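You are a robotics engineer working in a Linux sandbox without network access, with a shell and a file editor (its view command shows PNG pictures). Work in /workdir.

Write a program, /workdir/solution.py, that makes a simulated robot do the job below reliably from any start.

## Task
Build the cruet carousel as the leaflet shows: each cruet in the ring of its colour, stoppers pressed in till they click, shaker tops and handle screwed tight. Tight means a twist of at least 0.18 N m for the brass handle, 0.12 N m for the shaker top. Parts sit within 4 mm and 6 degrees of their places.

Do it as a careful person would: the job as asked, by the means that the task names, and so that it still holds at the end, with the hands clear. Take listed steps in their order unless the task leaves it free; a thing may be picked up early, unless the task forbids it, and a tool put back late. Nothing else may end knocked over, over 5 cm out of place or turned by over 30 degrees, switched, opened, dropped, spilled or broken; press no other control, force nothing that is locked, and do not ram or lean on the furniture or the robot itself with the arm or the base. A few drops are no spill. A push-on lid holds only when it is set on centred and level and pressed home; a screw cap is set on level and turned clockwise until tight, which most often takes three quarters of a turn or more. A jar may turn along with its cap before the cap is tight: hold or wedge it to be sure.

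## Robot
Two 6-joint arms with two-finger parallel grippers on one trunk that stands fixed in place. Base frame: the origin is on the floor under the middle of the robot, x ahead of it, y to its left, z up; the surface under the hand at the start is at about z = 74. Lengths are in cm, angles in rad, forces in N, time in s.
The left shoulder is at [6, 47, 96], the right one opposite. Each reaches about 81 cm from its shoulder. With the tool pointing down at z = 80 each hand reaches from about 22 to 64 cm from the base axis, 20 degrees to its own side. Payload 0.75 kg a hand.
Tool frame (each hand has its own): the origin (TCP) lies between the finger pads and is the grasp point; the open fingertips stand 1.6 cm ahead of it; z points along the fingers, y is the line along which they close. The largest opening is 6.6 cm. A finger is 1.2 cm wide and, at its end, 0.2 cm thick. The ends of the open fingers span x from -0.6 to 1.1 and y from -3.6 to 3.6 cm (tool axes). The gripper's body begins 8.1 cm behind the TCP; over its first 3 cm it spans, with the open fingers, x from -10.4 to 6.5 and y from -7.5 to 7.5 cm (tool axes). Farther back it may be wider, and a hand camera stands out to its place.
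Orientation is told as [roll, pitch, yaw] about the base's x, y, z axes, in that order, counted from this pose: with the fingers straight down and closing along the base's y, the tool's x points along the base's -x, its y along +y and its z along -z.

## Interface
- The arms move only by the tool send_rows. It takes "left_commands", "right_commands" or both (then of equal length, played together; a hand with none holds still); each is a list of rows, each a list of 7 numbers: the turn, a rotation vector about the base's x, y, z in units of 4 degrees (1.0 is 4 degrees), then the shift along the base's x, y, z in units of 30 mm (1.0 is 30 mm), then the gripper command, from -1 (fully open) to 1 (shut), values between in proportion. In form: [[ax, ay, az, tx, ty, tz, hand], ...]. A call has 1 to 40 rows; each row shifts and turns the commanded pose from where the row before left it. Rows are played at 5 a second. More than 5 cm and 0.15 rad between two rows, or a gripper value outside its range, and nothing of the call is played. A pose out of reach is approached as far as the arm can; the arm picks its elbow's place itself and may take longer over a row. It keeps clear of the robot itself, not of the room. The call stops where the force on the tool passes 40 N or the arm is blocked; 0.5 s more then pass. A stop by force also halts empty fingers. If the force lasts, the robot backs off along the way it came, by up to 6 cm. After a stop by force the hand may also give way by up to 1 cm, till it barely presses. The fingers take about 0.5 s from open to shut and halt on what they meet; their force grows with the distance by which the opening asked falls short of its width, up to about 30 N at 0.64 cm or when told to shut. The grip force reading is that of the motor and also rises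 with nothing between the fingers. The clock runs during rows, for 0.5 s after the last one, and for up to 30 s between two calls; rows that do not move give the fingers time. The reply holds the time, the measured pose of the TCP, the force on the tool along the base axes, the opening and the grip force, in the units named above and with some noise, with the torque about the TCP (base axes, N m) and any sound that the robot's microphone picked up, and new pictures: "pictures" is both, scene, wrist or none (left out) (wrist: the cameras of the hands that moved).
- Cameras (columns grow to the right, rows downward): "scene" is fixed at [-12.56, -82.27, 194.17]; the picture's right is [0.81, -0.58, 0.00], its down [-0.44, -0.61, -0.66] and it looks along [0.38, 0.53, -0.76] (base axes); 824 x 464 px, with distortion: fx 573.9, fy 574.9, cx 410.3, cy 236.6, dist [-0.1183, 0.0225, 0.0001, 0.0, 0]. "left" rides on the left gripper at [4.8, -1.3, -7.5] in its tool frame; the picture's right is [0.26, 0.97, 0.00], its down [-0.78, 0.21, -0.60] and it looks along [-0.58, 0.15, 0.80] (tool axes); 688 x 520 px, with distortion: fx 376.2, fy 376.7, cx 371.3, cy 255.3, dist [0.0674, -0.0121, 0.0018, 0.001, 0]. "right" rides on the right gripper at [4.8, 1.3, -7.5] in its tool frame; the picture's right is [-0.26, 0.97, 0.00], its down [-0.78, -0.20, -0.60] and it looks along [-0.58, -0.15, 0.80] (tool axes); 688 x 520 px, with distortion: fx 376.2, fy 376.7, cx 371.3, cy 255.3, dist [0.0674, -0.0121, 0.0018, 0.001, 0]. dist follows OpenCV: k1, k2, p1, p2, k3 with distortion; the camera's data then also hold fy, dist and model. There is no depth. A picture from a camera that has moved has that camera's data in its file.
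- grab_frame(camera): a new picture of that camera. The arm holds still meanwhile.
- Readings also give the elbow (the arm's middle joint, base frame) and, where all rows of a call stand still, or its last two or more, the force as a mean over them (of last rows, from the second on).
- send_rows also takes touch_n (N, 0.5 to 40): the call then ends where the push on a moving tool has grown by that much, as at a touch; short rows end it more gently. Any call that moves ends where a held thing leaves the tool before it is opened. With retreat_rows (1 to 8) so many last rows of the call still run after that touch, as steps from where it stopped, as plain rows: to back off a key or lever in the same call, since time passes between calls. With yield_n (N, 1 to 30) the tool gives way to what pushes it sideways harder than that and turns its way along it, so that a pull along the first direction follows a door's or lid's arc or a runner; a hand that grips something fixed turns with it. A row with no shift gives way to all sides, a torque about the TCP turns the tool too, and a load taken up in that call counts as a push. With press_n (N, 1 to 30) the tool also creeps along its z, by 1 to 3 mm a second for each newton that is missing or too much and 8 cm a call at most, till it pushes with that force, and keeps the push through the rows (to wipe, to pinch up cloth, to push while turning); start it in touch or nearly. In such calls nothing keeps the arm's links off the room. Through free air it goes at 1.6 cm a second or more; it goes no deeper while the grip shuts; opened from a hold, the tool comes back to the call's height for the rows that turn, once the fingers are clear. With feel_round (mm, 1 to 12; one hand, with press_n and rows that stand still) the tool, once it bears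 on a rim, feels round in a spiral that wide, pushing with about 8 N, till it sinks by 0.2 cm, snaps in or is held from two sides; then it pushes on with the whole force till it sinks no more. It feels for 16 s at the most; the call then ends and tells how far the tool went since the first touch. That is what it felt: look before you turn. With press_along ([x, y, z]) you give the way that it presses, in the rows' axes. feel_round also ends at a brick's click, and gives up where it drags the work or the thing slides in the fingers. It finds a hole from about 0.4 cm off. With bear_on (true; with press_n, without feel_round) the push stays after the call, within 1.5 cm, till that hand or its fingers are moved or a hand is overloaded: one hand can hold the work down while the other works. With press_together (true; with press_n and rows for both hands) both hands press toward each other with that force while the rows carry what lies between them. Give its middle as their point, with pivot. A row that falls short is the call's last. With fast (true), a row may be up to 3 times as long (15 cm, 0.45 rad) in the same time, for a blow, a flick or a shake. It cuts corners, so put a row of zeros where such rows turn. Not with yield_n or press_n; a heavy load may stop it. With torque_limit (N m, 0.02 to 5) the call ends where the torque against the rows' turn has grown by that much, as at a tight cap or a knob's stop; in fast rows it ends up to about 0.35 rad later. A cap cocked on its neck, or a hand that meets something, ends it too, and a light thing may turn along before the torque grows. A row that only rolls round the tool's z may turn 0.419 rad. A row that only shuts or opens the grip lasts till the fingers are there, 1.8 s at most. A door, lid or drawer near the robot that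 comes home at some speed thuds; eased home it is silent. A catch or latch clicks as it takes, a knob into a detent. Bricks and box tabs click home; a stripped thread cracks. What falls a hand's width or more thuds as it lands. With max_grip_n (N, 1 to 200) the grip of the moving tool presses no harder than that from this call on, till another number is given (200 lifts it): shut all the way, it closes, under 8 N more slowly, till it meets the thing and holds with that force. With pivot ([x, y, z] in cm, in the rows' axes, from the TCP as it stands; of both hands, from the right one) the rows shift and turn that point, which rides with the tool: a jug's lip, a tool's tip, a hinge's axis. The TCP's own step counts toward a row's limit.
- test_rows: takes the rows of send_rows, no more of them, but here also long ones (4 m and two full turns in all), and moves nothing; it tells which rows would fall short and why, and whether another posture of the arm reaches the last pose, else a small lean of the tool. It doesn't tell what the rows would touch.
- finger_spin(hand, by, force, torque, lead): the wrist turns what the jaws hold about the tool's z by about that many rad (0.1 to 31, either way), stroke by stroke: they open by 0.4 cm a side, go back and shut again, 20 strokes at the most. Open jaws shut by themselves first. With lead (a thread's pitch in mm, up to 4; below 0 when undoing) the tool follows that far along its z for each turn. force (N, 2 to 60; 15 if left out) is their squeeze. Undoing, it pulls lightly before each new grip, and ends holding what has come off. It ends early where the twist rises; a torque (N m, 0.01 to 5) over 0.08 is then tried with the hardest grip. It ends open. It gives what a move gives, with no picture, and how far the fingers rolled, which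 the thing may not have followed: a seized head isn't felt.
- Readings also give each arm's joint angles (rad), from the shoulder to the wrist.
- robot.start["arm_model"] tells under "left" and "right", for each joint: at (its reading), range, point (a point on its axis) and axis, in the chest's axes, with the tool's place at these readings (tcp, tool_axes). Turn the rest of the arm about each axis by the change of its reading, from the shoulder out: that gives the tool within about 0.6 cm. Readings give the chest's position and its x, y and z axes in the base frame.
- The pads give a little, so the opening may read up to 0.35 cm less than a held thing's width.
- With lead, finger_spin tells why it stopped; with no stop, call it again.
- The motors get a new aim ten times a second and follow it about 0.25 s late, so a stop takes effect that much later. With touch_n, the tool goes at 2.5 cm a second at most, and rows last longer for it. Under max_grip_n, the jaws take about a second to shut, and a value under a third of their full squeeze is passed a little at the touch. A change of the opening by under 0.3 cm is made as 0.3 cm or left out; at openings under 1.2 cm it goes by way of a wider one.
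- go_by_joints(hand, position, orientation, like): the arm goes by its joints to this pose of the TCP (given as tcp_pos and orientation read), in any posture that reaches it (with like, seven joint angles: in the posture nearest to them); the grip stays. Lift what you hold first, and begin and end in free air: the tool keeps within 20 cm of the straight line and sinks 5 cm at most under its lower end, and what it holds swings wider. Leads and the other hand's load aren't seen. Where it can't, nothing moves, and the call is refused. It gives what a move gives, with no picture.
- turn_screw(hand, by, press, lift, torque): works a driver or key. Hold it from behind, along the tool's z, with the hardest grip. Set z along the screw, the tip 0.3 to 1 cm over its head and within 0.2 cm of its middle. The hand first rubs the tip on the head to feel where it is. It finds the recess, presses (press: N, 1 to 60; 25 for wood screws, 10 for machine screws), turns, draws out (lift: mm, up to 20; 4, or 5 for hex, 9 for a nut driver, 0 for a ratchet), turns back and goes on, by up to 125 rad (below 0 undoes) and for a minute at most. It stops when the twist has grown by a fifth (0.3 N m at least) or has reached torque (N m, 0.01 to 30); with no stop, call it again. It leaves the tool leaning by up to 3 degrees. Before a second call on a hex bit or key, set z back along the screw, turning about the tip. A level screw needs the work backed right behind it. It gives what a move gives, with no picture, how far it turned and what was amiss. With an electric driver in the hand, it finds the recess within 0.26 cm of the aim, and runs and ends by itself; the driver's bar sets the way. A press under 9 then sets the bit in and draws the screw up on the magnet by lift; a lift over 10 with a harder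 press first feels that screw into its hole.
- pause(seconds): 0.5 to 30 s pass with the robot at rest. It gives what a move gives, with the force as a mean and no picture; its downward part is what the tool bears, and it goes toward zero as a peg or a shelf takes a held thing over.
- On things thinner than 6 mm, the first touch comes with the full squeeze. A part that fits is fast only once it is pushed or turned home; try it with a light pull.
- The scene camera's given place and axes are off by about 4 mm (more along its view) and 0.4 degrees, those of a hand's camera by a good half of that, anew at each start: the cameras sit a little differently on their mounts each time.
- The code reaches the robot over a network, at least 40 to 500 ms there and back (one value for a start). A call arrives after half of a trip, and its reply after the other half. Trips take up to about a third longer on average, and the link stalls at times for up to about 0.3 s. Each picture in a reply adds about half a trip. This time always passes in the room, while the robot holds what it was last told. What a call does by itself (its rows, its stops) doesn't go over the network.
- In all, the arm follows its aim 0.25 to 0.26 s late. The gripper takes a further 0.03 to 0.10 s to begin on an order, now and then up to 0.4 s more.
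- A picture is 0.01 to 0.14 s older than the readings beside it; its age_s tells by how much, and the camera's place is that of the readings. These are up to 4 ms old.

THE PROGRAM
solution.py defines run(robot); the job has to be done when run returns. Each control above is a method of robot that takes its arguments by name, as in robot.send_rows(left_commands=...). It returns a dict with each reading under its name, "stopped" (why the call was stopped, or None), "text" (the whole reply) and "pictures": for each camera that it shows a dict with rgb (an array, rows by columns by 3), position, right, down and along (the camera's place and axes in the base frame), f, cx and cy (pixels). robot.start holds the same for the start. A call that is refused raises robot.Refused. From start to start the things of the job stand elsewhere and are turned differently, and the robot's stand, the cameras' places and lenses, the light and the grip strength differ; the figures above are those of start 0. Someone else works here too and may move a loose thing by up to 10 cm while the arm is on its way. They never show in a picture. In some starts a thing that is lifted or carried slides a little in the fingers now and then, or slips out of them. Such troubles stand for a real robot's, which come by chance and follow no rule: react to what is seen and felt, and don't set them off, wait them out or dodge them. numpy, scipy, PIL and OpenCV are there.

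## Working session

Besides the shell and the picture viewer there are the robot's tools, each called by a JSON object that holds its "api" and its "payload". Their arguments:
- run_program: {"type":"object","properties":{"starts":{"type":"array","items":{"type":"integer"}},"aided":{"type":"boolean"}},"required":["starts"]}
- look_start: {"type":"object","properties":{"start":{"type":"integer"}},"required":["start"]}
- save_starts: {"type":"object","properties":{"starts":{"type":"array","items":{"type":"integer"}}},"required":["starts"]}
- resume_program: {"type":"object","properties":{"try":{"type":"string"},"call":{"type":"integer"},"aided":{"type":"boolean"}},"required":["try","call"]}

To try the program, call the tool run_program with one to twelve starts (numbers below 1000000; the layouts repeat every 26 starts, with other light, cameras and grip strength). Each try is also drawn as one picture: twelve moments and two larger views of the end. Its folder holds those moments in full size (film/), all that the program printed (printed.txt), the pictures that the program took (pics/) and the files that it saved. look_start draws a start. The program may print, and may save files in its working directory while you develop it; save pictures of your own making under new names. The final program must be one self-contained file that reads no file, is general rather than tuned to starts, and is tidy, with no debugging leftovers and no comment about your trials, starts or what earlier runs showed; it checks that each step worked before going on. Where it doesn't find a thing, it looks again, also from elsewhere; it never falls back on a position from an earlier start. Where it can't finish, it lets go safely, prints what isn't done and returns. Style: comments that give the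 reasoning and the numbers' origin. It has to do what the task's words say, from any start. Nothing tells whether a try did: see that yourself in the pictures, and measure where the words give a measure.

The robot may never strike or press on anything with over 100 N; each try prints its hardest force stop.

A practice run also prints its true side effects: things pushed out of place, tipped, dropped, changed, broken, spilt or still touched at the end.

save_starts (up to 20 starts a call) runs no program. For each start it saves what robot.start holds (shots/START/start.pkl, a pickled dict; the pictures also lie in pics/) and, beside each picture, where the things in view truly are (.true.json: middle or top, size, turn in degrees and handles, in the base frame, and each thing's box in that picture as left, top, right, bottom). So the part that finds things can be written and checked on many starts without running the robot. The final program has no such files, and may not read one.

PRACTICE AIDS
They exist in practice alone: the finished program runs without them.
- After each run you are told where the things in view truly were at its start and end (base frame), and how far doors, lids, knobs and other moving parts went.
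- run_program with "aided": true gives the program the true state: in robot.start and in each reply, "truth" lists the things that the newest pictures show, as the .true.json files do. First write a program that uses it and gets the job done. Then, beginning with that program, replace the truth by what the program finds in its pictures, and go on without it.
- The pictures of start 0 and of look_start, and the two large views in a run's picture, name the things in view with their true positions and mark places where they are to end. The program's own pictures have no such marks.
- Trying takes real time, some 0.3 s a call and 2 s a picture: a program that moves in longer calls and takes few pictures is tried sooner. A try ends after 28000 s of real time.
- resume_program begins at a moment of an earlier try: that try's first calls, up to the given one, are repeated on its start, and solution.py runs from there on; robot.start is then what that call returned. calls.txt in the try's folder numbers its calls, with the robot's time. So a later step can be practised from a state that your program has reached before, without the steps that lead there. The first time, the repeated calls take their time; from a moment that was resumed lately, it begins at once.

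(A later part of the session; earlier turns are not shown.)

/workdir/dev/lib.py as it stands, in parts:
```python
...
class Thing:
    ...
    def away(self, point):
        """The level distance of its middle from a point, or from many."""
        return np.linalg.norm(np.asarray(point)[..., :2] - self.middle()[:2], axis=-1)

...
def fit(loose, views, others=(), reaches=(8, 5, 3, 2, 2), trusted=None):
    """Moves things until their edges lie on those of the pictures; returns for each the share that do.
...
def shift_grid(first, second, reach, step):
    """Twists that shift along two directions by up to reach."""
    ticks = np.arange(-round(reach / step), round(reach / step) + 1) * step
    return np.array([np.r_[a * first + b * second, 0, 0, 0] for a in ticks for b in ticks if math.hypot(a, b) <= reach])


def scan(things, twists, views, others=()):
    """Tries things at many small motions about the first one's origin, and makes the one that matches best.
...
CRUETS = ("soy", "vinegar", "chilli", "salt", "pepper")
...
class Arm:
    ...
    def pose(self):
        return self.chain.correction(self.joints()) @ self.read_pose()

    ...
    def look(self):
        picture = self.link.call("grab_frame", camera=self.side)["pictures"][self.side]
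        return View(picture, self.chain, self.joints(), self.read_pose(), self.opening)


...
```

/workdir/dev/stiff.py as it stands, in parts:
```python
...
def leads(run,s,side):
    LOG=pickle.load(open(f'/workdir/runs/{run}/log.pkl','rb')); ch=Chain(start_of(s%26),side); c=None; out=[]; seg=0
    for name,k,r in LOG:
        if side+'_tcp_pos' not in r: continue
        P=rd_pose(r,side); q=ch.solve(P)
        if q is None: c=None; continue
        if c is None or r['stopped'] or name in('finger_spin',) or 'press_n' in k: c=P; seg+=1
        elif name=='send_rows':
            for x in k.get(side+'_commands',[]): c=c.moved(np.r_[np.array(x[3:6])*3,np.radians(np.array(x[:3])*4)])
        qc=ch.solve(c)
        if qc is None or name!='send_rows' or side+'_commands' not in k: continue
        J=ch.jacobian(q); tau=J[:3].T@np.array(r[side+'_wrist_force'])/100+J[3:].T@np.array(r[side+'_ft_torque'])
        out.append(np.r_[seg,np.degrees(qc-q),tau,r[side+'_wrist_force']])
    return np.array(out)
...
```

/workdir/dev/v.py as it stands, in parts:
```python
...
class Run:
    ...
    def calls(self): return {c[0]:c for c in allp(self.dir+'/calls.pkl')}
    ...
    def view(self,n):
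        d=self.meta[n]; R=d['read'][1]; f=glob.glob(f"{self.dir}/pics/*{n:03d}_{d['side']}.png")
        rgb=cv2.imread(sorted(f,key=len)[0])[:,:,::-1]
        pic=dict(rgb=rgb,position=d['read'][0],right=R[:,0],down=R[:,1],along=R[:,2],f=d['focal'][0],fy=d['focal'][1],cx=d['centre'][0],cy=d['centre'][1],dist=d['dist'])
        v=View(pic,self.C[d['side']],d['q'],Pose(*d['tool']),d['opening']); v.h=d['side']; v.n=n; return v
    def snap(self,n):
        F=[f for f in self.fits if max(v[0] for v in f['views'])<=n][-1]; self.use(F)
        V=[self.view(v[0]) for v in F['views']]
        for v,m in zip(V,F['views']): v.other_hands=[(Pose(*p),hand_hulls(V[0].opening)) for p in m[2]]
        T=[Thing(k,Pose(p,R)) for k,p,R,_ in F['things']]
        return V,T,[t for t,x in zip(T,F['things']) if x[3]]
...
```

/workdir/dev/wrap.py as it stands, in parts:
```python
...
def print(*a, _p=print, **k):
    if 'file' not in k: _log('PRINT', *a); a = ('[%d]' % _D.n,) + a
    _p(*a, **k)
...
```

```bash
cd /workdir/dev; cat > tr.py <<'EOF'
from v import *
R=Run(sys.argv[1].replace('.','_start')); C=R.calls(); a,b=int(sys.argv[2]),int(sys.argv[3]); last=None
for n in range(a,b+1):
    if n in C and C[n][1]=='grab_frame' and C[n][3].get('truth'):
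        T=C[n][3]['truth']; T=T['things'] if isinstance(T,dict) else T
        o=' '.join('%s%s/%s'%(t['name'].split()[-1][:4] if 'shaker' not in t['name'].split()[-1] else t['name'][:4],t['centre'],[v for k,v in t.items() if 'turn' in k or 'yaw' in k][0]) for t in T if any(k in t['name'] for k in sys.argv[4:]) and t['centre'][2]>float(os.environ.get('Z',0)))
        if o and o!=last: print(n,o)
        last=o or last
EOF
Z=77 python tr.py 025.1 643 930 pepper 'shaker top' platter foot; Z=77 python tr.py 025.1 290 425 handle foot collar platter
```

```text
645 foot[28.5, 1.1, 78.6]/104.0 plat[28.5, 1.1, 79.2]/99.0 pepp[25.4, 7.2, 81.6]/-130.0
665 foot[28.5, 1.1, 78.6]/104.0 plat[28.5, 1.1, 79.2]/98.0 pepp[25.6, 7.3, 81.6]/-130.0
684 foot[28.5, 1.1, 78.6]/104.0 plat[28.5, 1.1, 79.2]/96.0 pepp[25.8, 7.4, 81.6]/-134.0
711 foot[28.5, 1.1, 78.6]/104.0 plat[28.5, 1.1, 79.2]/91.0 pepp[26.5, 7.5, 81.6]/129.0
727 foot[28.5, 1.1, 78.6]/104.0 plat[28.5, 1.1, 79.2]/85.0 pepp[27.0, 7.7, 81.6]/174.0
743 foot[28.5, 1.1, 78.6]/104.0 plat[28.4, 1.1, 79.2]/80.0 pepp[27.5, 7.7, 81.7]/-142.0
755 foot[28.5, 1.1, 78.6]/104.0 plat[28.5, 1.1, 79.2]/79.0 pepp[27.7, 7.9, 81.6]/-142.0
775 foot[28.5, 1.1, 78.6]/104.0 plat[28.4, 1.1, 79.2]/79.0 pepp[27.6, 7.9, 81.6]/-95.0
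791 foot[28.5, 1.1, 78.6]/104.0 plat[28.5, 1.1, 79.2]/75.0 pepp[28.2, 7.8, 81.6]/-59.0
812 foot[28.5, 1.1, 78.6]/104.0 plat[28.5, 1.1, 79.2]/69.0 pepp[28.8, 8.0, 81.6]/-11.0
833 foot[28.5, 1.1, 78.6]/104.0 plat[28.4, 1.1, 79.2]/69.0 pepp[28.7, 8.0, 81.6]/41.0
843 foot[28.5, 1.1, 78.6]/104.0 plat[28.5, 1.0, 79.2]/64.0 pepp[29.4, 7.7, 81.7]/91.0
855 foot[28.5, 1.1, 78.6]/104.0 plat[28.5, 1.2, 79.2]/64.0 pepp[29.5, 7.9, 81.6]/90.0
870 foot[28.5, 1.1, 78.6]/104.0 plat[28.5, 1.2, 79.2]/60.0 pepp[30.0, 7.9, 81.6]/131.0
886 foot[28.5, 1.1, 78.6]/104.0 plat[28.5, 1.1, 79.2]/57.0 pepp[30.2, 7.7, 81.6]/174.0
902 foot[28.4, 1.1, 78.6]/104.0 plat[28.4, 1.2, 79.2]/55.0 pepp[30.4, 7.7, 81.6]/-140.0
295 foot[28.5, 1.1, 78.6]/104.0 plat[28.4, 1.2, 79.2]/-120.0 coll[28.5, 1.2, 81.3]/-83.0
325 foot[28.5, 1.2, 78.6]/104.0 plat[28.4, 1.2, 79.2]/-120.0 coll[28.4, 1.2, 81.3]/-83.0
373 foot[28.5, 1.2, 78.6]/104.0 plat[28.4, 1.2, 79.2]/-120.0 coll[28.5, 1.2, 81.3]/-83.0
389 foot[28.5, 1.2, 78.6]/104.0 plat[28.4, 1.2, 79.2]/-120.0 coll[28.4, 1.2, 81.3]/-83.0
405 foot[28.5, 1.2, 78.6]/104.0 plat[28.4, 1.2, 79.2]/-120.0 coll[28.5, 1.2, 81.3]/-85.0
417 foot[28.5, 1.2, 78.6]/104.0 plat[28.4, 1.2, 79.2]/-120.0 coll[28.5, 1.2, 81.3]/-86.0
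```

```bash
cd /workdir; f(){ awk -v a=$2 -v b=$3 '$1>=a && $1<=b' runs/025_start$1/log.txt | sed 's/fit foot.*\(plat [0-9.]*\).* \[/fit \1 [/; s/stopped in row/row/; s/; the commanded.*//' | cut -c1-135; }; f 0 540 551 | tail -12; f 3 585 596 | tail -12; f 19 290 298 | tail -8;  cd dev; python v.py 4.5 025.0:551 025.3:596 025.19:298 025.1:170
```

```text
 543 1035.5    .look hold [0.25 0.03 3.12] tilt 1.7 w 1.26
 544 1038.4    .approach R miss [ 0.5 -0.5 -1.3] F [0.6 1.1 2.3] z 86.94
 545 1039.5    .push R miss [-2.4  1.3  0.2] F [0.6 1.2 1.6] z 86.09
 546 1040.4    .push R miss [-0.5  1.6  1.4] F [-0.3  1.3  3.4] z 85.66
 546 1040.4   >let_go R
 551 1044.4     fit plat 0.51 [-0.4 -0.   0.7]
 551 1044.4     fit lid 0.23 [-0.5  1.   0.1]
 551 1044.4   .measure lid False off [-0.5  1.  -0.9] tilt 2.4
 551 1044.4   >miss lid[25.4  -2.18 82.7 ]/2deg
 551 1044.4 PRINT Trying again, since the lid is not in its seat.
 551 1044.4 >free_hands
 551 1044.4  >let_go L
 588 1105.3    .approach R miss [0.4 0.8 0.4] F [1.1 1.1 2.2] z 89.45
 589 1107.1    .approach R miss [0.1 0.8 0. ] F [0.7 1.6 1.9] z 89.45
 590 1108.2    .push R miss [-1.6  0.2 -0.1] F [-1.  -2.5  1.1] z 88.60
 591 1109.2    .push R miss [-0.5  0.4  1.6] F [0.6 2.8 5. ] z 88.05
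 591 1109.2   >let_go R
 596 1113.0     fit plat 0.34 [-0.5  0.3  0.1]
 596 1113.0     fit stop 0.25 [-0. -0. -0.]
 596 1113.0   .measure stopper False off [-0.  -0.  -0.6] tilt 0.1
 596 1113.0   >miss stopper[32.03  4.38 85.26]
 596 1113.0 PRINT Trying again, since the stopper is not in its seat.
 596 1113.0 >free_hands
 596 1113.0  >let_go L
 293  542.4  .shut w 2.48 grip 33.2
 294  553.4  .bear L miss [-1.5 -1.2  0.2] F [-8.   7.8  0.4] n 31 f 2 w 2.48 tw 0.014
 298  556.3    fit plat 0.34 [ 0.1 -0.4 -0.2]
 298  556.3    fit hand 0.25 [ 0.   0.1 -0.2]
 298  556.3  .measure handle False off [0.  0.1 7.2] tilt 0.1
 298  556.3 PRINT Trying again, since the handle has come off its thread.
 298  556.3 >free_hands
 298  556.3  >let_go LTraceback (most recent call last):
  File "/workdir/dev/v.py", line 39, in <module>
    V,T,L=R.snap(n)
          ~~~~~~^^^
  File "/workdir/dev/v.py", line 24, in snap
    V=[self.view(v[0]) for v in F['views']]
       ~~~~~~~~~^^^^^^
  File "/workdir/dev/v.py", line 19, in view
    rgb=cv2.imread(sorted(f,key=len)[0])[:,:,::-1]
                   ~~~~~~~~~~~~~~~~~^^^
IndexError: list index out of range
```

View /workdir/v/a.png

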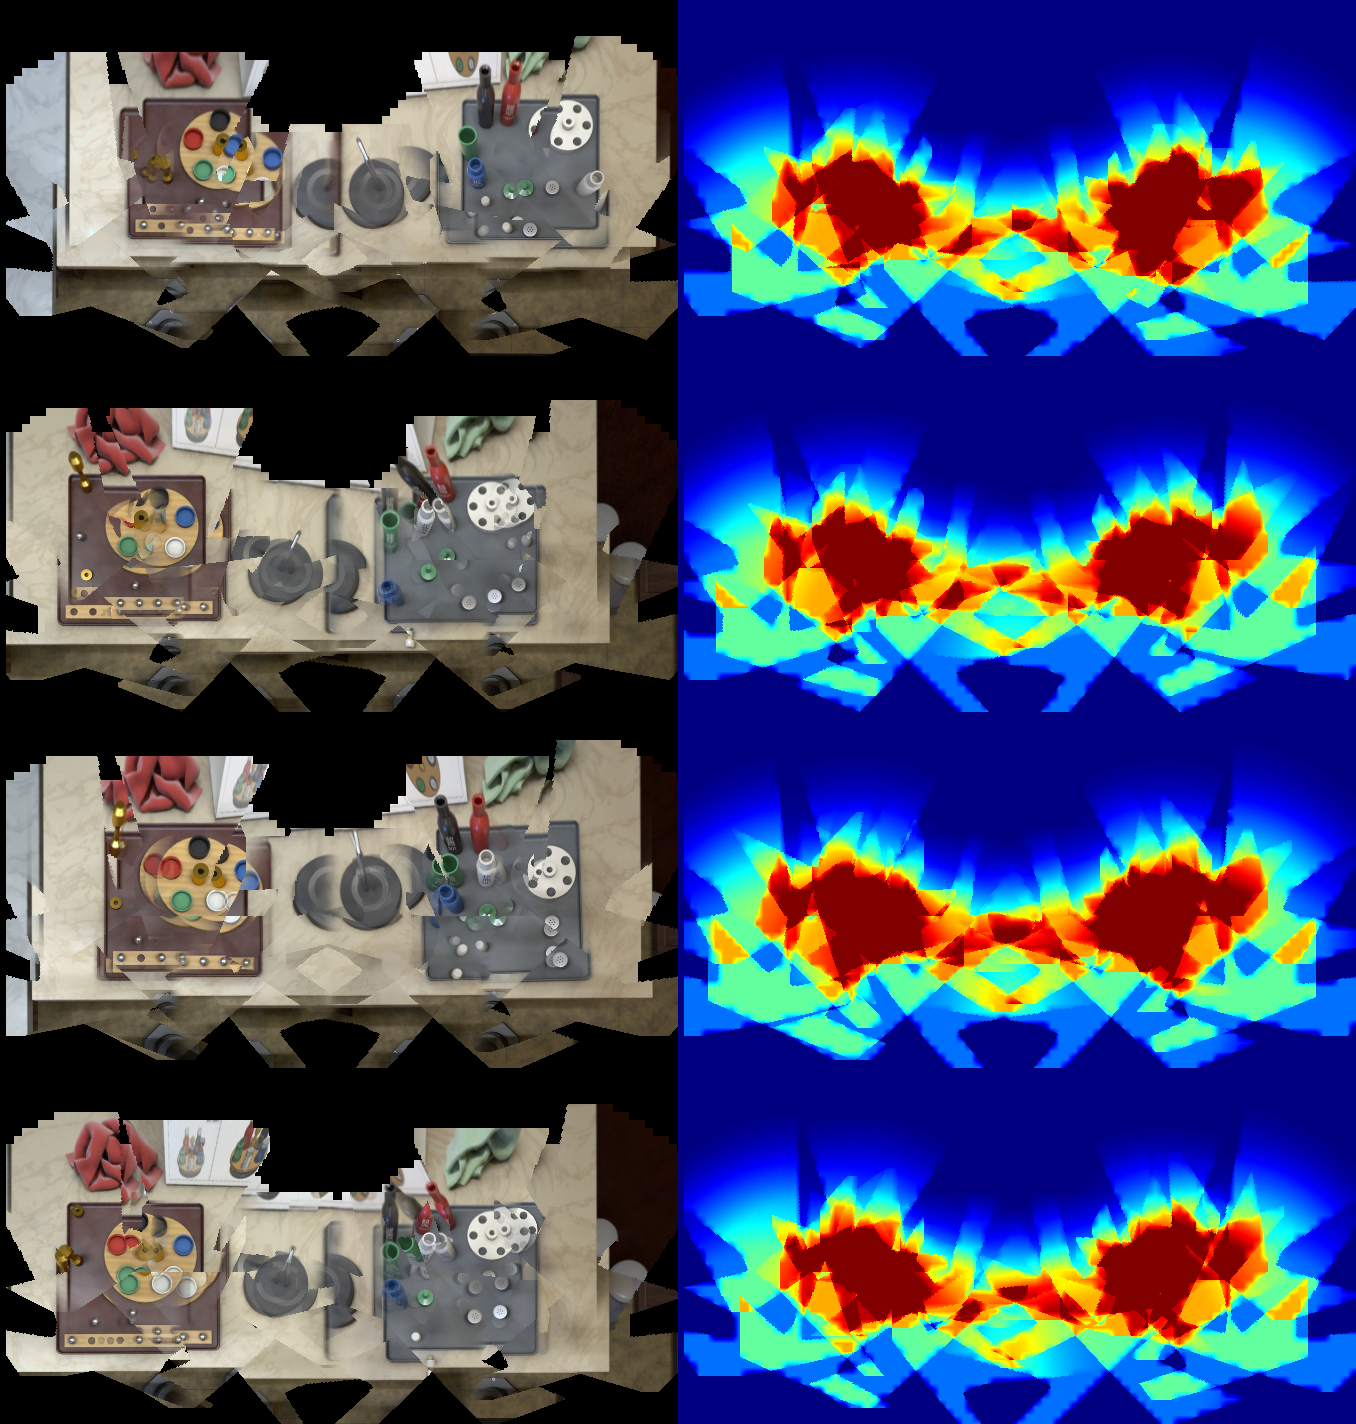

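```bash
cd /workdir; ls runs/025_start0/pics | grep png | sed -n '1,6p;160,175p' | tr '\n' ' '; grep grab runs/025_start0/calls.txt | awk '{print $1}' | sed -n '1,6p;160,175p' | tr '\n' ' '; echo; wc -l runs/025_start0/calls.txt; cd dev; python -c "
from v import *
R=Run('025_start0'); k=list(R.meta); print(len(k),k[:6],k[159:175])"
```

```text
000_left.png 000_right.png 000_scene.png 002_left.png 003_right.png 006_left.png 628_left.png 630_left.png 633_right.png 635_right.png 637_right.png 639_right.png 641_right.png 643_right.png 645_right.png 647_right.png 649_right.png 651_right.png 660_right.png 663_left.png 666_right.png 668_right.png 2 3 5 6 8 9 584 586 588 590 592 594 596 598 600 608 611 614 616 618 620 623 
751 runs/025_start0/calls.txt
225 [2, 3, 5, 6, 8, 9] [584, 586, 588, 590, 592, 594, 596, 598, 600, 608, 611, 614, 616, 618, 620, 623]
```

```bash
cd /workdir/dev; python - <<'EOF'
s=open('v.py').read()
s=s.replace("""f=glob.glob(f"{self.dir}/pics/*{n:03d}_{d['side']}.png")
        rgb=cv2.imread(sorted(f,key=len)[0])[:,:,::-1]""","""f=sorted(glob.glob(self.dir+'/pics/*.png'),key=lambda x:int(os.path.basename(x).split('_')[0]))[-len(self.meta):][list(self.meta).index(n)]
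        assert d['side'] in f; rgb=cv2.imread(f)[:,:,::-1]""")
open('v.py','w').write(s)
EOF
python v.py 4.5 025.0:551 025.3:596 025.19:298 025.1:170
```

```text
(no output)
```

View /workdir/v/a.png

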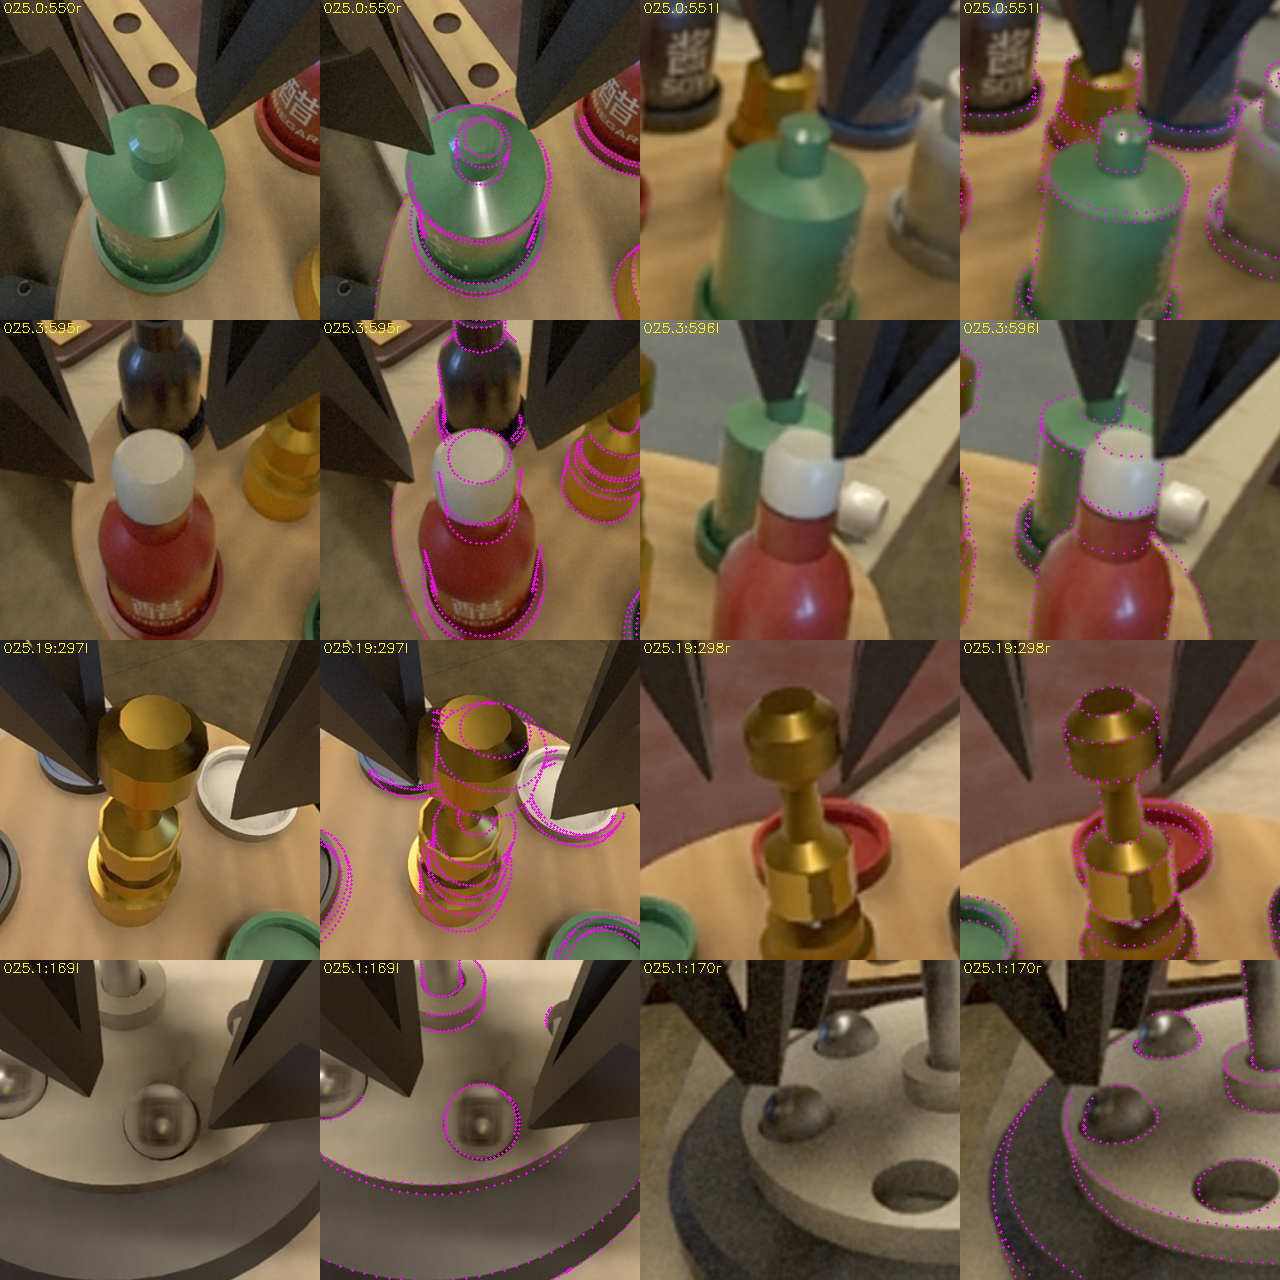

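```bash
cd /workdir/dev; cat > w1.py <<'EOF'
from v import *
for name in sys.argv[1:]:
    R=Run(name.replace('.','_start')); C=R.calls(); out=[]
    for F in R.fits:
        n=max(v[0] for v in F['views'])
        if len(F['views'])!=2 or not any(t[0] in('cage','platter') and t[1][2]>75 for t in F['things']): continue
        V,T,L=R.snap(n); foot=[t for t in T if t.kind=='foot'][0]
        parts=[foot]+[t for t in T if t.kind in('cage','platter',*CRUETS,'collar') and t.away(foot.pose.p)<8 and abs(t.pose.p[2]-74-{'cage':1.55,'platter':3.55,'collar':6.88}.get(t.kind,4.58))<.3]
        P0=[t.pose for t in parts]; o=[]
        for v in V:
            for t,p in zip(parts,P0): t.pose=p
            scan(parts,shift_grid(v.pose.R[:,0],v.pose.R[:,1],.7,.07),[v],T)
            r=fit([(parts,np.r_[np.c_[v.pose.R.T*np.array([[.2],[.2],[.1]]),np.zeros((3,3))],[[0,0,0,0,0,.01]]])],[v],T,(3,2,2),v)
            o.append((v.pose.R.T@(parts[1].pose.p-P0[1].p)*10,r[parts[1]]))
        v=V[0]; c=C[v.n-1]
        print(name,v.n,v.h[0],'q',np.degrees(v.q).round(),'w',o[0][0].round(1),'%.2f'%o[0][1],'obs',o[1][0].round(1),'%.2f'%o[1][1],'op %.1f'%v.opening,'F',c[3][v.h+'_wrist_force'],flush=True)
EOF
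(python w1.py 025.19 > /tmp/w19.txt & python w1.py 025.3 > /tmp/w3.txt; wait); cut -c8-130 /tmp/w19.txt; cut -c7-130 /tmp/w3.txt | tail -28
```

```text
Traceback (most recent call last):
  File "/workdir/dev/w1.py", line 14, in <module>
    o.append((v.pose.R.T@(parts[1].pose.p-P0[1].p)*10,r[parts[1]]))
                          ~~~~~^^^
IndexError: list index out of range
Traceback (most recent call last):
  File "/workdir/dev/w1.py", line 14, in <module>
    o.append((v.pose.R.T@(parts[1].pose.p-P0[1].p)*10,r[parts[1]]))
                          ~~~~~^^^
IndexError: list index out of range
```

```bash
cd /workdir/dev; sed -i 's/        P0=\[t.pose for t in parts\]; o=\[\]/        if len(parts)<2: continue\n&/' w1.py
(python w1.py 025.19 > /tmp/w19.txt & python w1.py 025.3 > /tmp/w3.txt; wait); cut -c8-130 /tmp/w19.txt; cut -c7-130 /tmp/w3.txt | tail -28
```

```text
86 r q [54. 49. 59.  1. 64. -6.] w [ 0.   0.  -0.1] 0.76 obs [ 0.7 -2.   0.8] 0.57 op 3.7 F [-0.4, -0.1, -4.3]
99 l q [52. 46. 68.  3. 63. -6.] w [ 0.  0. -0.] 0.67 obs [ 0.1 -0.3 -1.1] 0.63 op 1.8 F [1.3, -0.8, 1.8]
107 l q [52. 46. 69.  3. 64. -7.] w [ 0.  0. -0.] 0.63 obs [ 0.5 -0.3 -1.5] 0.67 op 2.9 F [1.3, -0.3, -4.1]
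119 l q [57. 48. 64.  3. 66. 13.] w [ 0. -0.  0.] 0.72 obs [-0.5  0.2 -1.2] 0.67 op 1.8 F [-1.6, 2.4, 1.3]
127 l q [57. 48. 64.  3. 66. 14.] w [ 0.  0. -0.] 0.43 obs [-0.2  0.1 -1.5] 0.61 op 2.9 F [3.4, -6.9, -2.5]
139 l q [49. 54. 52.  3. 72.  6.] w [-0.1 -0.1 -0.2] 0.44 obs [-1.4 -0.  -1.3] 0.54 op 1.8 F [1.3, -1.8, 1.9]
147 l q [49. 53. 54.  3. 72.  6.] w [ 0.  -0.2 -0.2] 0.64 obs [-1.9  0.1 -1.1] 0.51 op 2.9 F [1.4, -0.4, -3.7]
159 l q [58. 60. 40.  3. 78. 14.] w [-0. -0. -0.] 0.69 obs [-0.5 -0.  -0.3] 0.64 op 1.8 F [-0.3, 1.8, 2.7]
167 l q [58. 61. 39.  3. 79. 15.] w [ 0.  -0.  -0.1] 0.69 obs [-0.3 -0.2 -0.4] 0.62 op 2.9 F [0.4, -0.5, -3.3]
172 l q [  54.   53.   47.    3.   81. -170.] w [0.1 0.3 0.2] 0.69 obs [-0.1  0.1 -1. ] 0.67 op 4.5 F [1.5, -1.3, 3.3]
182 l q [ 54.  57.  43.   2.  82. -33.] w [ 0.1  0.  -0. ] 0.73 obs [ 0.3 -0.7 -1.4] 0.68 op 3.7 F [-0.1, -2.2, -4.3]
194 l q [53. 46. 70.  3. 63. -5.] w [-0.   0.5  0.2] 0.18 obs [ 0.5 -0.1 -2.1] 0.67 op 1.8 F [1.1, -0.6, 1.6]
202 l q [54. 45. 70.  3. 64. -5.] w [-0.   0.1  0.1] 0.44 obs [ 0.5  0.  -1.9] 0.68 op 2.9 F [1.2, -0.3, -4.1]
214 l q [49. 51. 58.  2. 69. 21.] w [ 0.   0.  -0.1] 0.58 obs [ 0.7  0.  -2.6] 0.62 op 1.8 F [0.9, 0.3, 1.5]
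222 l q [49. 50. 60.  3. 68. 21.] w [ 0.1 -0.  -0.1] 0.66 obs [ 0.5 -0.2 -2.7] 0.65 op 2.9 F [2.3, -2.3, -4.6]
234 l q [53. 42. 59.  4. 67. -6.] w [0. 0. 0.] 0.00 obs [-0.  -0.3 -0.8] 0.62 op 3.4 F [0.8, 0.0, -0.7]
244 l q [53. 46. 62.  4. 62. -6.] w [-0.   0.  -0.2] 0.46 obs [-0.  -0.5 -0.7] 0.52 op 4.3 F [1.6, -1.4, -3.5]
256 l q [54. 54. 41.  3. 83. -5.] w [-0.  -0.1 -0.1] 0.52 obs [ 0.3 -0.9 -1.1] 0.59 op 2.7 F [-5.0, 8.2, -0.3]
265 l q [54. 55. 42.  2. 82. -4.] w [ 0.  0. -0.] 0.66 obs [ 0.2 -1.  -1.1] 0.59 op 3.7 F [-0.2, -0.5, -3.7]
276 l q [53. 35. 69.  5. 56. -6.] w [-0.   0.  -0.1] 0.59 obs [ 0.1 -0.7 -1.5] 0.58 op 2.5 F [0.7, -1.2, 2.5]
284 l q [53. 35. 68.  6. 58. -6.] w [ 0.   0.  -0.1] 0.60 obs [ 0.1 -0.9 -1.5] 0.56 op 3.5 F [1.7, -1.8, -4.5]
289 l q [56. 52. 37. -3. 90. 89.] w [-0.  -0.1 -0.1] 0.55 obs [-0.6 -0.5 -1.1] 0.54 op 3.5 F [1.7, -2.4, 2.4]
297 l q [ 52.  65.  16.   9. 103. -84.] w [ 4.1  1.8 -0.7] 0.50 obs [ 0.3 -0.1 -0.8] 0.54 op 3.5 F [1.4, -2.1, 0.1]
306 l q [56. 58. 24. -3. 99. 89.] w [-0.   0.  -0.2] 0.60 obs [ 0.6 -0.6 -1.6] 0.61 op 3.5 F [5.4, -5.7, 1.3]
314 l q [ 51.  66.  12.   9. 106. -85.] w [ 0.6  0.1 -0.6] 0.47 obs [ 4.1 -0.6 -0.6] 0.59 op 3.6 F [1.0, -1.0, -1.2]
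323 l q [ 52.  66.  15.   8. 104. -85.] w [ 2.8  1.7 -0.5] 0.47 obs [ 2.  -0.1 -1.1] 0.57 op 3.5 F [-2.9, 4.4, 0.1]
332 l q [55. 57. 26. -3. 98. 83.] w [ 1.   0.5 -0.8] 0.62 obs [ 1.5  0.  -1.5] 0.59 op 3.5 F [-7.1, 10.7, -0.5]
341 l q [ 51.  62.  22.   9. 100. -80.] w [-0.   0.1 -0.2] 0.52 obs [ 1.4 -0.6 -1.6] 0.56 op 3.5 F [-7.7, 9.1, 0.0]
349 l q [ 51.  66.  15.   9. 103. -79.] w [-0.1  0.  -0.4] 0.46 obs [ 5.3 -1.3 -0.7] 0.57 op 3.5 F [-2.7, 3.2, -0.2]
357 l q [ 52.  65.  17.   9. 101. -79.] w [ 1.8  1.6 -0.4] 0.48 obs [ 2.3 -0.2 -1.3] 0.56 op 3.5 F [-5.0, 6.0, 0.0]
366 l q [56. 57. 26. -3. 96. 77.] w [ 1.4 -0.  -0.7] 0.59 obs [ 1.9 -0.1 -1.5] 0.57 op 3.5 F [-7.1, 10.7, -2.9]
381 l q [ 51.  53.  41.  10.  85. -76.] w [-2.  -0.5 -0.2] 0.49 obs [ 1.6 -0.6 -1.5] 0.58 op 3.5 F [-1.8, 2.6, -0.6]
390 l q [56. 57. 23. -3. 99. 83.] w [ 0.  -0.  -0.3] 0.60 obs [ 1.1 -0.6 -0.9] 0.57 op 3.5 F [-7.1, 9.7, -1.1]
399 l q [ 52.  56.  36.   9.  89. -81.] w [-0.8 -0.  -0.2] 0.48 obs [ 0.6 -0.2 -1.3] 0.57 op 3.5 F [-5.2, 5.5, 0.1]
407 l q [ 51.  66.  15.   9. 102. -79.] w [5.7 3.3 0.2] 0.45 obs [-0.9  0.  -1.5] 0.57 op 3.5 F [-2.7, 3.8, 1.1]
296 l q [  53.   47.   50.   -1.   82. -163.] w [-0.1  0.1 -0.1] 0.52 obs [-1.  -0.4 -0.7] 0.52 op 3.5 F [-2.7, 6.2, -0.8]
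306 l q [  54.   47.   50.   -1.   82. -164.] w [-0.5  0.  -0.3] 0.47 obs [-1.4 -0.4 -0.7] 0.54 op 3.5 F [-0.3, 1.8, -1.7]
322 l q [  53.   47.   51.   -0.   80. -164.] w [-0.4  0.1 -0.4] 0.47 obs [-1.2 -0.4 -0.6] 0.52 op 3.5 F [2.7, -3.5, 0.1]
338 l q [  53.   47.   51.   -0.   81. -163.] w [-0.4  0.1 -0.5] 0.45 obs [-1.2 -0.4 -0.8] 0.52 op 3.5 F [-1.2, 0.7, -0.8]
354 l q [  53.   47.   51.   -1.   80. -163.] w [-0.   0.  -0.2] 0.50 obs [-1.  -0.3 -0.6] 0.53 op 3.5 F [2.9, -4.9, 1.6]
373 l q [  51.   47.   51.    2.   79. -163.] w [ 0.1  0.2 -0.3] 0.54 obs [-1.  -0.8 -0.2] 0.51 op 3.5 F [-6.7, 7.6, -1.1]
384 l q [ 53.  43.  59.   2.  76. 148.] w [-0.1  0.  -0.3] 0.50 obs [-1.1 -0.8 -0.4] 0.50 op 3.5 F [-1.8, 2.7, -0.4]
388 l q [54. 30. 76.  2. 76. -2.] w [-0.   0.   0.1] 0.55 obs [ 0.1 -0.   0.1] 0.58 op 6.6 F [0.1, -1.3, 2.7]
403 r q [54. 45. 62.  2. 72. -4.] w [-0.6 -0.3 -0.3] 0.46 obs [ 0.4  0.  -0.7] 0.55 op 3.9 F [0.5, 0.5, 2.5]
411 r q [54. 43. 61.  2. 76. -4.] w [ 0.  -0.1  0.1] 0.28 obs [ 0.4 -0.8 -1.5] 0.37 op 4.8 F [0.2, 0.8, -3.6]
423 r q [62. 38. 77.  1. 47.  5.] w [0.1 0.  0.1] 0.42 obs [0.8 0.4 0.2] 0.53 op 3.8 F [0.1, 1.1, 2.7]
431 r q [62. 36. 76.  1. 51.  5.] w [-0. -0. -0.] 0.48 obs [0.6 0.9 0.3] 0.42 op 4.8 F [1.2, 0.7, -4.8]
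436 r q [61. 52. 48.  2. 81. 64.] w [-0. -0.  0.] 0.59 obs [ 1.3 -0.4  0.3] 0.53 op 5.6 F [1.4, 1.0, 3.2]
445 r q [ 49.  56.  36.   4.  90. -70.] w [-0.1 -0.1  0. ] 0.52 obs [ 0.7 -0.3  0.1] 0.53 op 4.8 F [1.6, 2.2, -4.1]
475 r q [57. 29. 94.  5. 30. -3.] w [-0.  -0.1  0. ] 0.47 obs [ 1.3 -0.4 -0.9] 0.54 op 3.9 F [1.3, 0.1, 1.7]
483 r q [57. 27. 94.  5. 34. -2.] w [ 0.  -0.   0.1] 0.49 obs [ 1.9 -0.1 -0.5] 0.31 op 4.9 F [0.6, 1.0, -5.0]
495 r q [63. 36. 86. -4. 24. 11.] w [ 0.   0.  -0.1] 0.43 obs [ 1.5  0.  -0.1] 0.51 op 3.8 F [1.3, 1.1, 1.7]
504 r q [63. 34. 86. -3. 25. 10.] w [ 0.1  0.  -0.1] 0.26 obs [ 0.7  0.6 -0.1] 0.44 op 4.8 F [-0.4, 0.1, -4.2]
508 l q [  47.   55.   41.    1.   84. -167.] w [-0.8  0.6  0.1] 0.34 obs [ 0.2 -0.2 -0.7] 0.44 op 5.6 F [-0.2, 0.5, 1.5]
517 l q [58. 36. 74.  1. 72. -1.] w [-0.1 -0.  -0.1] 0.55 obs [-0.7 -0.8 -1.2] 0.54 op 4.8 F [1.9, -2.8, -4.9]
530 r q [ 72.  43.  76. -45.  67. 111.] w [-0.7  0.2 -0.1] 0.50 obs [-0.2 -0.3 -1.3] 0.53 op 3.8 F [0.2, 1.6, 2.1]
538 r q [ 72.  42.  75. -44.  70. 108.] w [-0.6  0.   0.2] 0.24 obs [ 0.6 -0.6 -0.6] 0.44 op 4.8 F [0.3, 0.9, -4.4]
543 l q [57. 33. 82.  1. 63. 54.] w [ 0.7  0.2 -0.2] 0.50 obs [-1.3  0.5  0.4] 0.47 op 5.6 F [0.2, -1.1, 2.0]
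552 l q [ 46.  53.  42.   2.  86. -92.] w [-0.   0.2 -0.1] 0.41 obs [-0.9 -0.1  0.4] 0.47 op 4.8 F [4.9, -5.1, -3.4]
565 r q [56. 41. 62.  3. 75. -2.] w [ 0.  -0.1  0.2] 0.51 obs [ 1.  -0.5 -1.1] 0.55 op 1.2 F [1.0, 1.0, 2.5]
573 r q [55. 41. 61.  2. 77. -2.] w [ 0.  -0.1  0.1] 0.49 obs [ 0.6 -1.  -1.2] 0.55 op 2.2 F [0.9, 0.4, -3.9]
585 r q [62. 44. 53.  2. 74.  5.] w [0. 0. 0.] 0.45 obs [ 0.8 -0.7 -0.3] 0.50 op 2.0 F [-1.6, -3.2, 1.0]
595 r q [62. 45. 50.  2. 77.  5.] w [ 0.2 -0.1 -0.2] 0.39 obs [ 0.8 -0.5 -0.4] 0.46 op 3.0 F [0.6, 1.2, -4.0]
```

```bash
cd /workdir; f(){ awk -v a=$2 -v b=$3 '$1>=a && $1<=b' runs/025_start$1/log.txt | sed 's/fit foot.*\(plat [0-9.]*\).* \[/fit \1 [/; s/stopped in row/row/; s/; the commanded.*//' | cut -c1-125; }; f 9 52 82 | grep -v spot; f 9 222 350 | grep -vE "approach|let_go|park|free_hands" | head -90
```

```text
  52  100.4  .take_stock foot[57.22 -5.23 74.  ] cage[ 68.19 -44.14  74.5 ] platter[63.09 17.73 74.5 ] chilli[ 62.64 -23.52  
  52  100.4 <take_stock None cpu 32
  52  100.4 == STEP 1 place the foot cpu 33 MB 280
  52  100.4 >place_foot
  52  100.4  >drag [47.76 -4.5  74.  ]
  52  100.4   >take_hold R foot[57.22 -5.23 74.  ] [[57.34 -5.11 77.85]/0.45 [47.88 -4.38 77.85]/0.45] 2.80
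  53  122.5    .watch L[54.16  9.07 88.64]/0.56
  56  126.0      fit foot 0.39 [-0.7 -0.4  1.3]
  57  130.8    .push R miss [-0.4 -1.3  3. ] F [2.3 2.7 2.6] z 78.15
  58  132.5    .push R miss [-1.3 -1.2  3.2] F [-1.2 -1.4  2.6] z 77.85
  59  133.8    .shut w 1.16 grip 33.0
  59  133.8   <take_hold [-0.07 -0.04  0.  ] 
  60  138.4   .bear R miss [-21.4  14.    2.3] F [17.3  7.  -4.6] n 15 f 10 w 1.18 tw 0.221
  61  139.9   >let_go R
  66  145.5     fit foot 0.41 [ 0.  -0.3  1.4]
  66  145.5 == STEP 2 cage cpu 33 MB 280
  66  145.5 >fit_one cage
  66  145.5  >mount cage[ 68.19 -44.14  74.5 ] seat[45.8  -3.04 75.69] plan(1.96 r 0.30)
  66  145.5   >pick cage[ 68.19 -44.14  74.5 ] plan(1.96 r 0.30)
  68  151.2      fit cage 0.62 [-0.4  0.1  0. ]
  69  155.3    .push R miss [-0.7  0.6 -2.6] F [2.5 0.6 2. ] z 79.46
  70  156.8    .push R miss [0.1 0.1 0.9] F [ 0.9 -0.8  2.7] z 77.76
  71  158.1    .push R miss [-1.6 -0.3 -0.9] F [ 3.1 -0.1  2.2] z 77.46
  72  159.5    .shut w 0.00 grip 24.0
  72  159.5 PRINT Trying again, since the fingers missed the cage.
  72  159.5 >free_hands
  72  159.5  >let_go L
  75  163.2  >let_go R
  78  167.6 >fit_one cage
  78  167.6  >mount cage[ 68.23 -44.13  74.5 ] seat[45.8  -3.04 75.69] plan(1.96 r 0.30)
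  78  167.6   >pick cage[ 68.23 -44.13  74.5 ] plan(1.96 r 0.30)
  80  169.3      fit cage 0.04 [0.2 0.1 0. ]
  80  169.3    >miss cage[ 68.81 -44.12  74.5 ]
  80  169.3 PRINT Trying again, since the cage is not where it was.
  80  169.3 >free_hands
  80  169.3  >let_go L
 223  425.9      fit foot 0.42 cage 0.40 ball 0.61 ball 0.80 ball 0.18 ball 0.61 [-0.3  0.4 -0.2]
 223  425.9      fit ball 0.67 foot 0.37 cage 0.50 ball 0.61 ball 0.78 ball 0.17 ball 0.62 [-0.2  0.7 -0.4] [-0.2  0.1  0.1]
 223  425.9    .look hold [0.7  0.02 2.52] tilt 0.3 w 1.83
 225  430.6    .push L miss [0.8 0.  0.8] F [-0.1  0.9  2. ] z 78.63
 226  431.7    .push L miss [-0.1  0.5 -0.7] F [-5.5  8.6  0.7] z 78.53
 231  436.2     fit foot 0.36 cage 0.42 ball 0.59 ball 0.70 ball 0.08 ball 0.62 [-0.1 -0.1  0.1]
 231  436.2     fit ball 0.65 [-0.1  0.6  0. ]
 231  436.2   .measure ball True off [-0.1  0.6  0. ] tilt 0.0
 231  436.2 == STEP 8 ball cpu 42 MB 307
 231  436.2 >fit_one ball
 231  436.2  >bring_round seat[44.94 -7.38 75.55] L
 231  436.2   >spin_stroke -2.27
 231  436.2   <spin_stroke stroke(1.95 r cage -2.17 [45.8  -2.72 78.42]/0.15) 
 231  436.2   >take_hold R cage[45.84 -2.86 75.55] [23] 4.40
 232  442.4    .watch L[44.55 11.22 88.14]/0.57
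 235  447.6      fit foot 0.38 cage 0.41 ball 0.48 ball 0.49 ball 0.46 ball 0.46 ball 0.55 [-0.5 -0.1  0.2]
 236  451.3    .push R miss [-1.2 -0.5 -1.5] F [2.4 2.4 2.3] z 80.42
 237  453.0    .push R miss [-0.6  0.4 -0.6] F [-0.6  0.9  1.3] z 78.72
 238  454.1    .push R miss [-0.9 -0.   0.7] F [8.  7.4 5.5] z 78.42
 239  455.5    .shut w 2.72 grip 32.5
 239  455.5   <take_hold [-0.05 -0.02  0.  ] 
 245  466.2     fit foot 0.26 cage 0.23 ball 0.04 ball 0.02 ball -0.01 ball 0.00 ball -0.00 [ 0.3 -0.2 -0.2]
 245  466.2     fit foot 0.31 cage 0.19 ball 0.05 ball 0.02 ball -0.00 ball 0.00 ball -0.01 [-0.  -0.2  0.5]
 245  466.2 PRINT Trying again, since the carousel is not where it was.
 251  475.3 >fit_one ball
 251  475.3  >mount ball[46.15 33.05 74.5 ] seat[42.98  0.53 75.55] plan(1.86 l 0.15)
 251  475.3   >pick ball[46.15 33.05 74.5 ] plan(1.86 l 0.15)
 253  479.4      fit ball 0.70 [-0.   0.5  0. ]
 254  484.1    .push L miss [-0.8  1.3  1.5] F [ 1.5 -0.8  1.8] z 78.42
 255  485.4    .push L miss [-1.2  0.9  1.1] F [ 1.5 -0.8  2.4] z 77.22
 256  486.8    .push L miss [-0.8  0.8  1.2] F [ 2.  -1.   3.5] z 76.92
 257  488.6    .shut w 1.85 grip 17.9
 258  489.9   >insert L seat[42.98  0.53 75.55] .
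 259  494.9    .watch R[32.68 -9.43 88.15]/0.55
 263  500.7      fit foot 0.36 cage 0.32 ball -0.01 ball 0.00 ball -0.01 ball 0.00 ball 0.08 [-0.   0.7  0.2]
 263  500.7      fit ball 0.68 foot 0.39 cage 0.30 ball -0.01 ball 0.00 ball -0.01 ball 0.00 ball 0.08 [-0.2 -0.3  0.4] [0.  
 263  500.7    .look hold [ 0.31 -0.03  2.39] tilt 0.7 w 1.85
 265  505.4    .push L miss [ 1.5 -2.6  5.1] F [ 1.7 -1.3  7.6] z 78.48
 268  507.9      fit foot 0.39 cage 0.29 ball -0.01 ball 0.00 ball -0.01 ball 0.00 ball 0.12 [-0.3  0.2  0.1]
 268  507.9      fit ball 0.58 foot 0.38 cage 0.30 ball -0.01 ball 0.00 ball -0.01 ball 0.00 ball 0.12 [ 0.1 -0.3 -0.7] [ 0. 
 268  507.9    .look hold [ 0.3  -0.04  2.47] tilt 0.4 w 1.85
 270  512.9    .push L miss [ 2.3 -1.1  4.2] F [0.1 1.5 8.4] z 78.54
 273  515.4      fit foot 0.39 cage 0.29 ball 0.01 ball 0.00 ball -0.02 ball 0.00 ball 0.08 [ 0.2 -0.1 -0.1]
 273  515.4      fit ball 0.55 foot 0.39 cage 0.30 ball 0.01 ball 0.00 ball -0.02 ball 0.00 ball 0.08 [ 0.5 -0.1 -0.1] [ 0. -
 273  515.4    .look hold [0.26 0.01 2.48] tilt 0.2 w 1.85
 275  520.2    .push L miss [ 2.6 -2.2  3.9] F [ 5.5 -4.3  8. ] z 78.54
 278  522.7      fit foot 0.39 cage 0.30 ball 0.01 ball 0.00 ball -0.00 ball 0.00 ball 0.08 [ 0.1  0.  -0. ]
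 278  522.7      fit ball 0.65 foot 0.40 cage 0.31 ball 0.00 ball 0.00 ball -0.00 ball 0.00 ball 0.09 [-0.2 -0.   0.2] [ 0.  
 278  522.7    .look hold [ 0.27 -0.01  2.46] tilt 0.2 w 1.85
 280  527.8    .push L miss [-1.3 -1.3  4.1] F [-3.   3.7  6.5] z 78.52
 283  530.5      fit foot 0.41 cage 0.29 ball 0.01 ball 0.00 ball -0.01 ball 0.00 ball 0.09 [-0.  -0.1  0. ]
 283  530.5      fit ball 0.58 foot 0.42 cage 0.31 ball 0.01 ball 0.00 ball -0.01 ball 0.00 ball 0.09 [-0.4 -0.2  0. ] [-0.  
 283  530.5    .look hold [ 0.27 -0.06  2.45] tilt 0.4 w 1.85
 285  535.1    .push L miss [ 1.5 -1.4  3.9] F [ 2.1 -1.7  6.6] z 78.52
 288  537.6      fit foot 0.40 cage 0.28 ball 0.01 ball 0.00 ball -0.01 ball 0.00 ball 0.08 [-0.   0.2  0.1]
 288  537.6      fit ball 0.60 foot 0.39 cage 0.29 ball 0.01 ball 0.00 ball -0.01 ball 0.00 ball 0.08 [0.3 0.2 0.2] [ 0.  0. 
 288  537.6    .look hold [ 0.27 -0.02  2.43] tilt 0.2 w 1.85
 291  544.5    .push L miss [ 1.4 -3.   3.9] F [ 5.1 -5.5  9.8] z 78.50
 294  547.0      fit foot 0.39 cage 0.27 ball -0.01 ball 0.00 ball -0.01 ball 0.00 ball 0.06 [-0.   0.1  0.2]
 294  547.0      fit ball 0.67 foot 0.39 cage 0.27 ball -0.01 ball 0.00 ball -0.01 ball 0.00 ball 0.06 [0.8 0.4 0.1] [0. 0. 0
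 294  547.0    .look hold [0.26 0.07 2.42] tilt 0.4 w 1.85
 296  551.8    .push L miss [ 1.9 -1.2  3.8] F [ 3.6 -4.7  7.5] z 78.50
 296  551.8 PRINT Trying again, since the ball does not go in.
 296  551.8  >put_back L
 297  553.2   >put_down L [52.29 26.52 74.5 ]/3.14 .
 299  556.8      fit ball 0.36 [-0.7 -0.3  0.4]
 299  556.8    .look hold [0.3  0.01 2.37] tilt 1.1 w 1.85
 301  561.0    .push L miss [-0.2  0.1  1.2] F [-0.2 -0.2  3.2] z 76.68
 305  564.7      fit ball 0.73 [-0. -0.  0.]
 308  569.0 >fit_one ball
 308  569.0  >mount ball[52.27 26.52 74.5 ] seat[43.26  0.85 75.55] plan(1.94 l 0.15)
 308  569.0   >pick ball[52.27 26.52 74.5 ] plan(1.94 l 0.15)
 310  571.6      fit ball 0.72 [-0.4  0.3  0. ]
 311  575.8    .push L miss [ 0.4 -2.6  2.3] F [-0.9  0.5  2.3] z 78.42
 312  577.2    .push L miss [ 1.6 -1.3  3.3] F [ 0.8 -0.3  2.8] z 77.22
 313  578.9    .push L miss [ 1.4 -0.8  2.9] F [-0.2  0.1  2.5] z 76.92
 314  580.5    .shut w 1.83 grip 19.3
 315  581.8   >insert L seat[43.26  0.85 75.55] .
 316  585.1    .watch R[ 34.92 -16.77  90.26]/0.55
 320  590.4      fit foot 0.40 cage 0.23 ball 0.01 ball 0.04 ball -0.01 ball 0.13 ball 0.31 [ 0.  -0.1  0. ]
 320  590.4      fit foot 0.40 cage 0.23 ball 0.01 ball 0.03 ball -0.02 ball 0.13 ball 0.23 [-0. -0. -0.]
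 320  590.4 PRINT Trying again, since the carousel is not where it was.
 320  590.4  >put_back L
 321  593.3   >put_down L [52.29 26.52 74.5 ]/3.14 .
 323  596.9      fit ball 0.66 [ 0.2 -0.   0.7]
 323  596.9    .look hold [0.66 0.01 2.48] tilt 0.7 w 1.83
 325  601.0    .push L miss [-0.5 -1.9  2.4] F [-1.6 -0.1  6.8] z 76.86
 329  605.0      fit ball 0.75 [ 0.1 -0.4  0. ]
 332  609.3 >fit_one ball
 332  609.3  >mount ball[52.26 26.29 74.5 ] seat[43.11  0.73 75.55] plan(1.95 l 0.15)
```

```bash
cd /workdir/dev; python v.py 10 025.9:235,245,263,427; python tr.py 025.9 60 130 cage | head -5;  Z=75 python tr.py 025.9 230 430 ball cage | cut -c1-330 | sed -n '1,3p;$p'; awk '$1>=405 && $1<=427' ../runs/025_start9/log.txt | cut -c1-120 | tail -14
```

```text
65 cage[68.6, -44.0, 75.4]/-90.0
80 cage[62.0, -37.1, 75.4]/-90.0
105 cage[46.5, -2.9, 85.6]/-61.0
115 cage[46.0, -3.0, 76.5]/-60.0
230 cage[46.0, -3.0, 76.5]/-161.0 ball[46.3, 33.0, 75.5]/-90.0 ball[42.6, 0.0, 76.6]/-76.0 ball[41.7, -4.4, 76.6]/-120.0 ball[49.5, -6.1, 76.6]/149.0 ball[47.0, 1.5, 76.6]/36.0 ball[50.4, -1.5, 76.6]/-148.0
234 cage[46.1, -3.0, 76.5]/-161.0 ball[46.3, 33.0, 75.5]/-90.0 ball[42.6, 0.0, 76.6]/-76.0 ball[41.7, -4.4, 76.6]/-120.0 ball[49.5, -6.1, 76.6]/149.0 ball[47.0, 1.5, 76.6]/36.0 ball[50.4, -1.5, 76.6]/-148.0
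244 cage[46.1, -3.1, 76.5]/95.0 ball[46.3, 33.0, 75.5]/-90.0 ball[49.8, -0.4, 76.6]/-138.0 ball[45.7, 1.6, 76.6]/68.0 ball[42.3, -5.7, 76.6]/27.0 ball[50.2, -5.0, 76.6]/-56.0 ball[46.5, -7.6, 76.6]/140.0
405 cage[46.1, -3.1, 76.5]/95.0 ball[43.1, 0.5, 77.6]/-159.0 ball[49.8, -0.4, 76.6]/-138.0 ball[45.7, 1.6, 76.6]/68.0 ball[42.3, -5.7, 76.6]/27.0 ball[50.2, -5.0, 76.6]/-56.0 ball[46.5, -7.6, 76.6]/140.0
 418  745.5      fit plat 0.46 foot 0.54 cage 0.27 ball 0.00 ball 0.00 ball 0.00 ball 0.00 ball 0.00 ball 0.00 [-0.   0.
 418  745.5    .look hold [ 1.61 -0.    3.38] tilt 1.4 w 3.36
 419  749.1    .approach L miss [-0.7 -0.5  0.2] F [ 0.2 -0.3 -0.2] z 87.23
 420  750.4    .push L miss [-0.2  1.1 -0.3] F [ 0.4 -0.9  0.9] z 86.38
 421  752.7    .push L miss [1.  1.5 2. ] F [0.8 0.6 0.6] z 84.08
 422  755.2    .push L miss [2.1 1.1 9. ] F [-1.1  1.6  7.1] z 81.03
 422  755.2   >let_go L
 427  760.7     fit foot 0.32 cage 0.00 ball 0.00 ball 0.00 ball 0.00 ball 0.00 ball 0.00 ball 0.00 [ 0.1  0.1 -0. ]
 427  760.7     fit plat 0.25 [-0.2  0.2  0.3]
 427  760.7   .measure platter False off [-0.2  0.2  7.3] tilt 0.8
 427  760.7   >miss platter[45.78 -3.08 78.28]
 427  760.7 PRINT Trying again, since the platter is not in its seat.
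 427  760.7 >free_hands
 427  760.7  >let_go L
```

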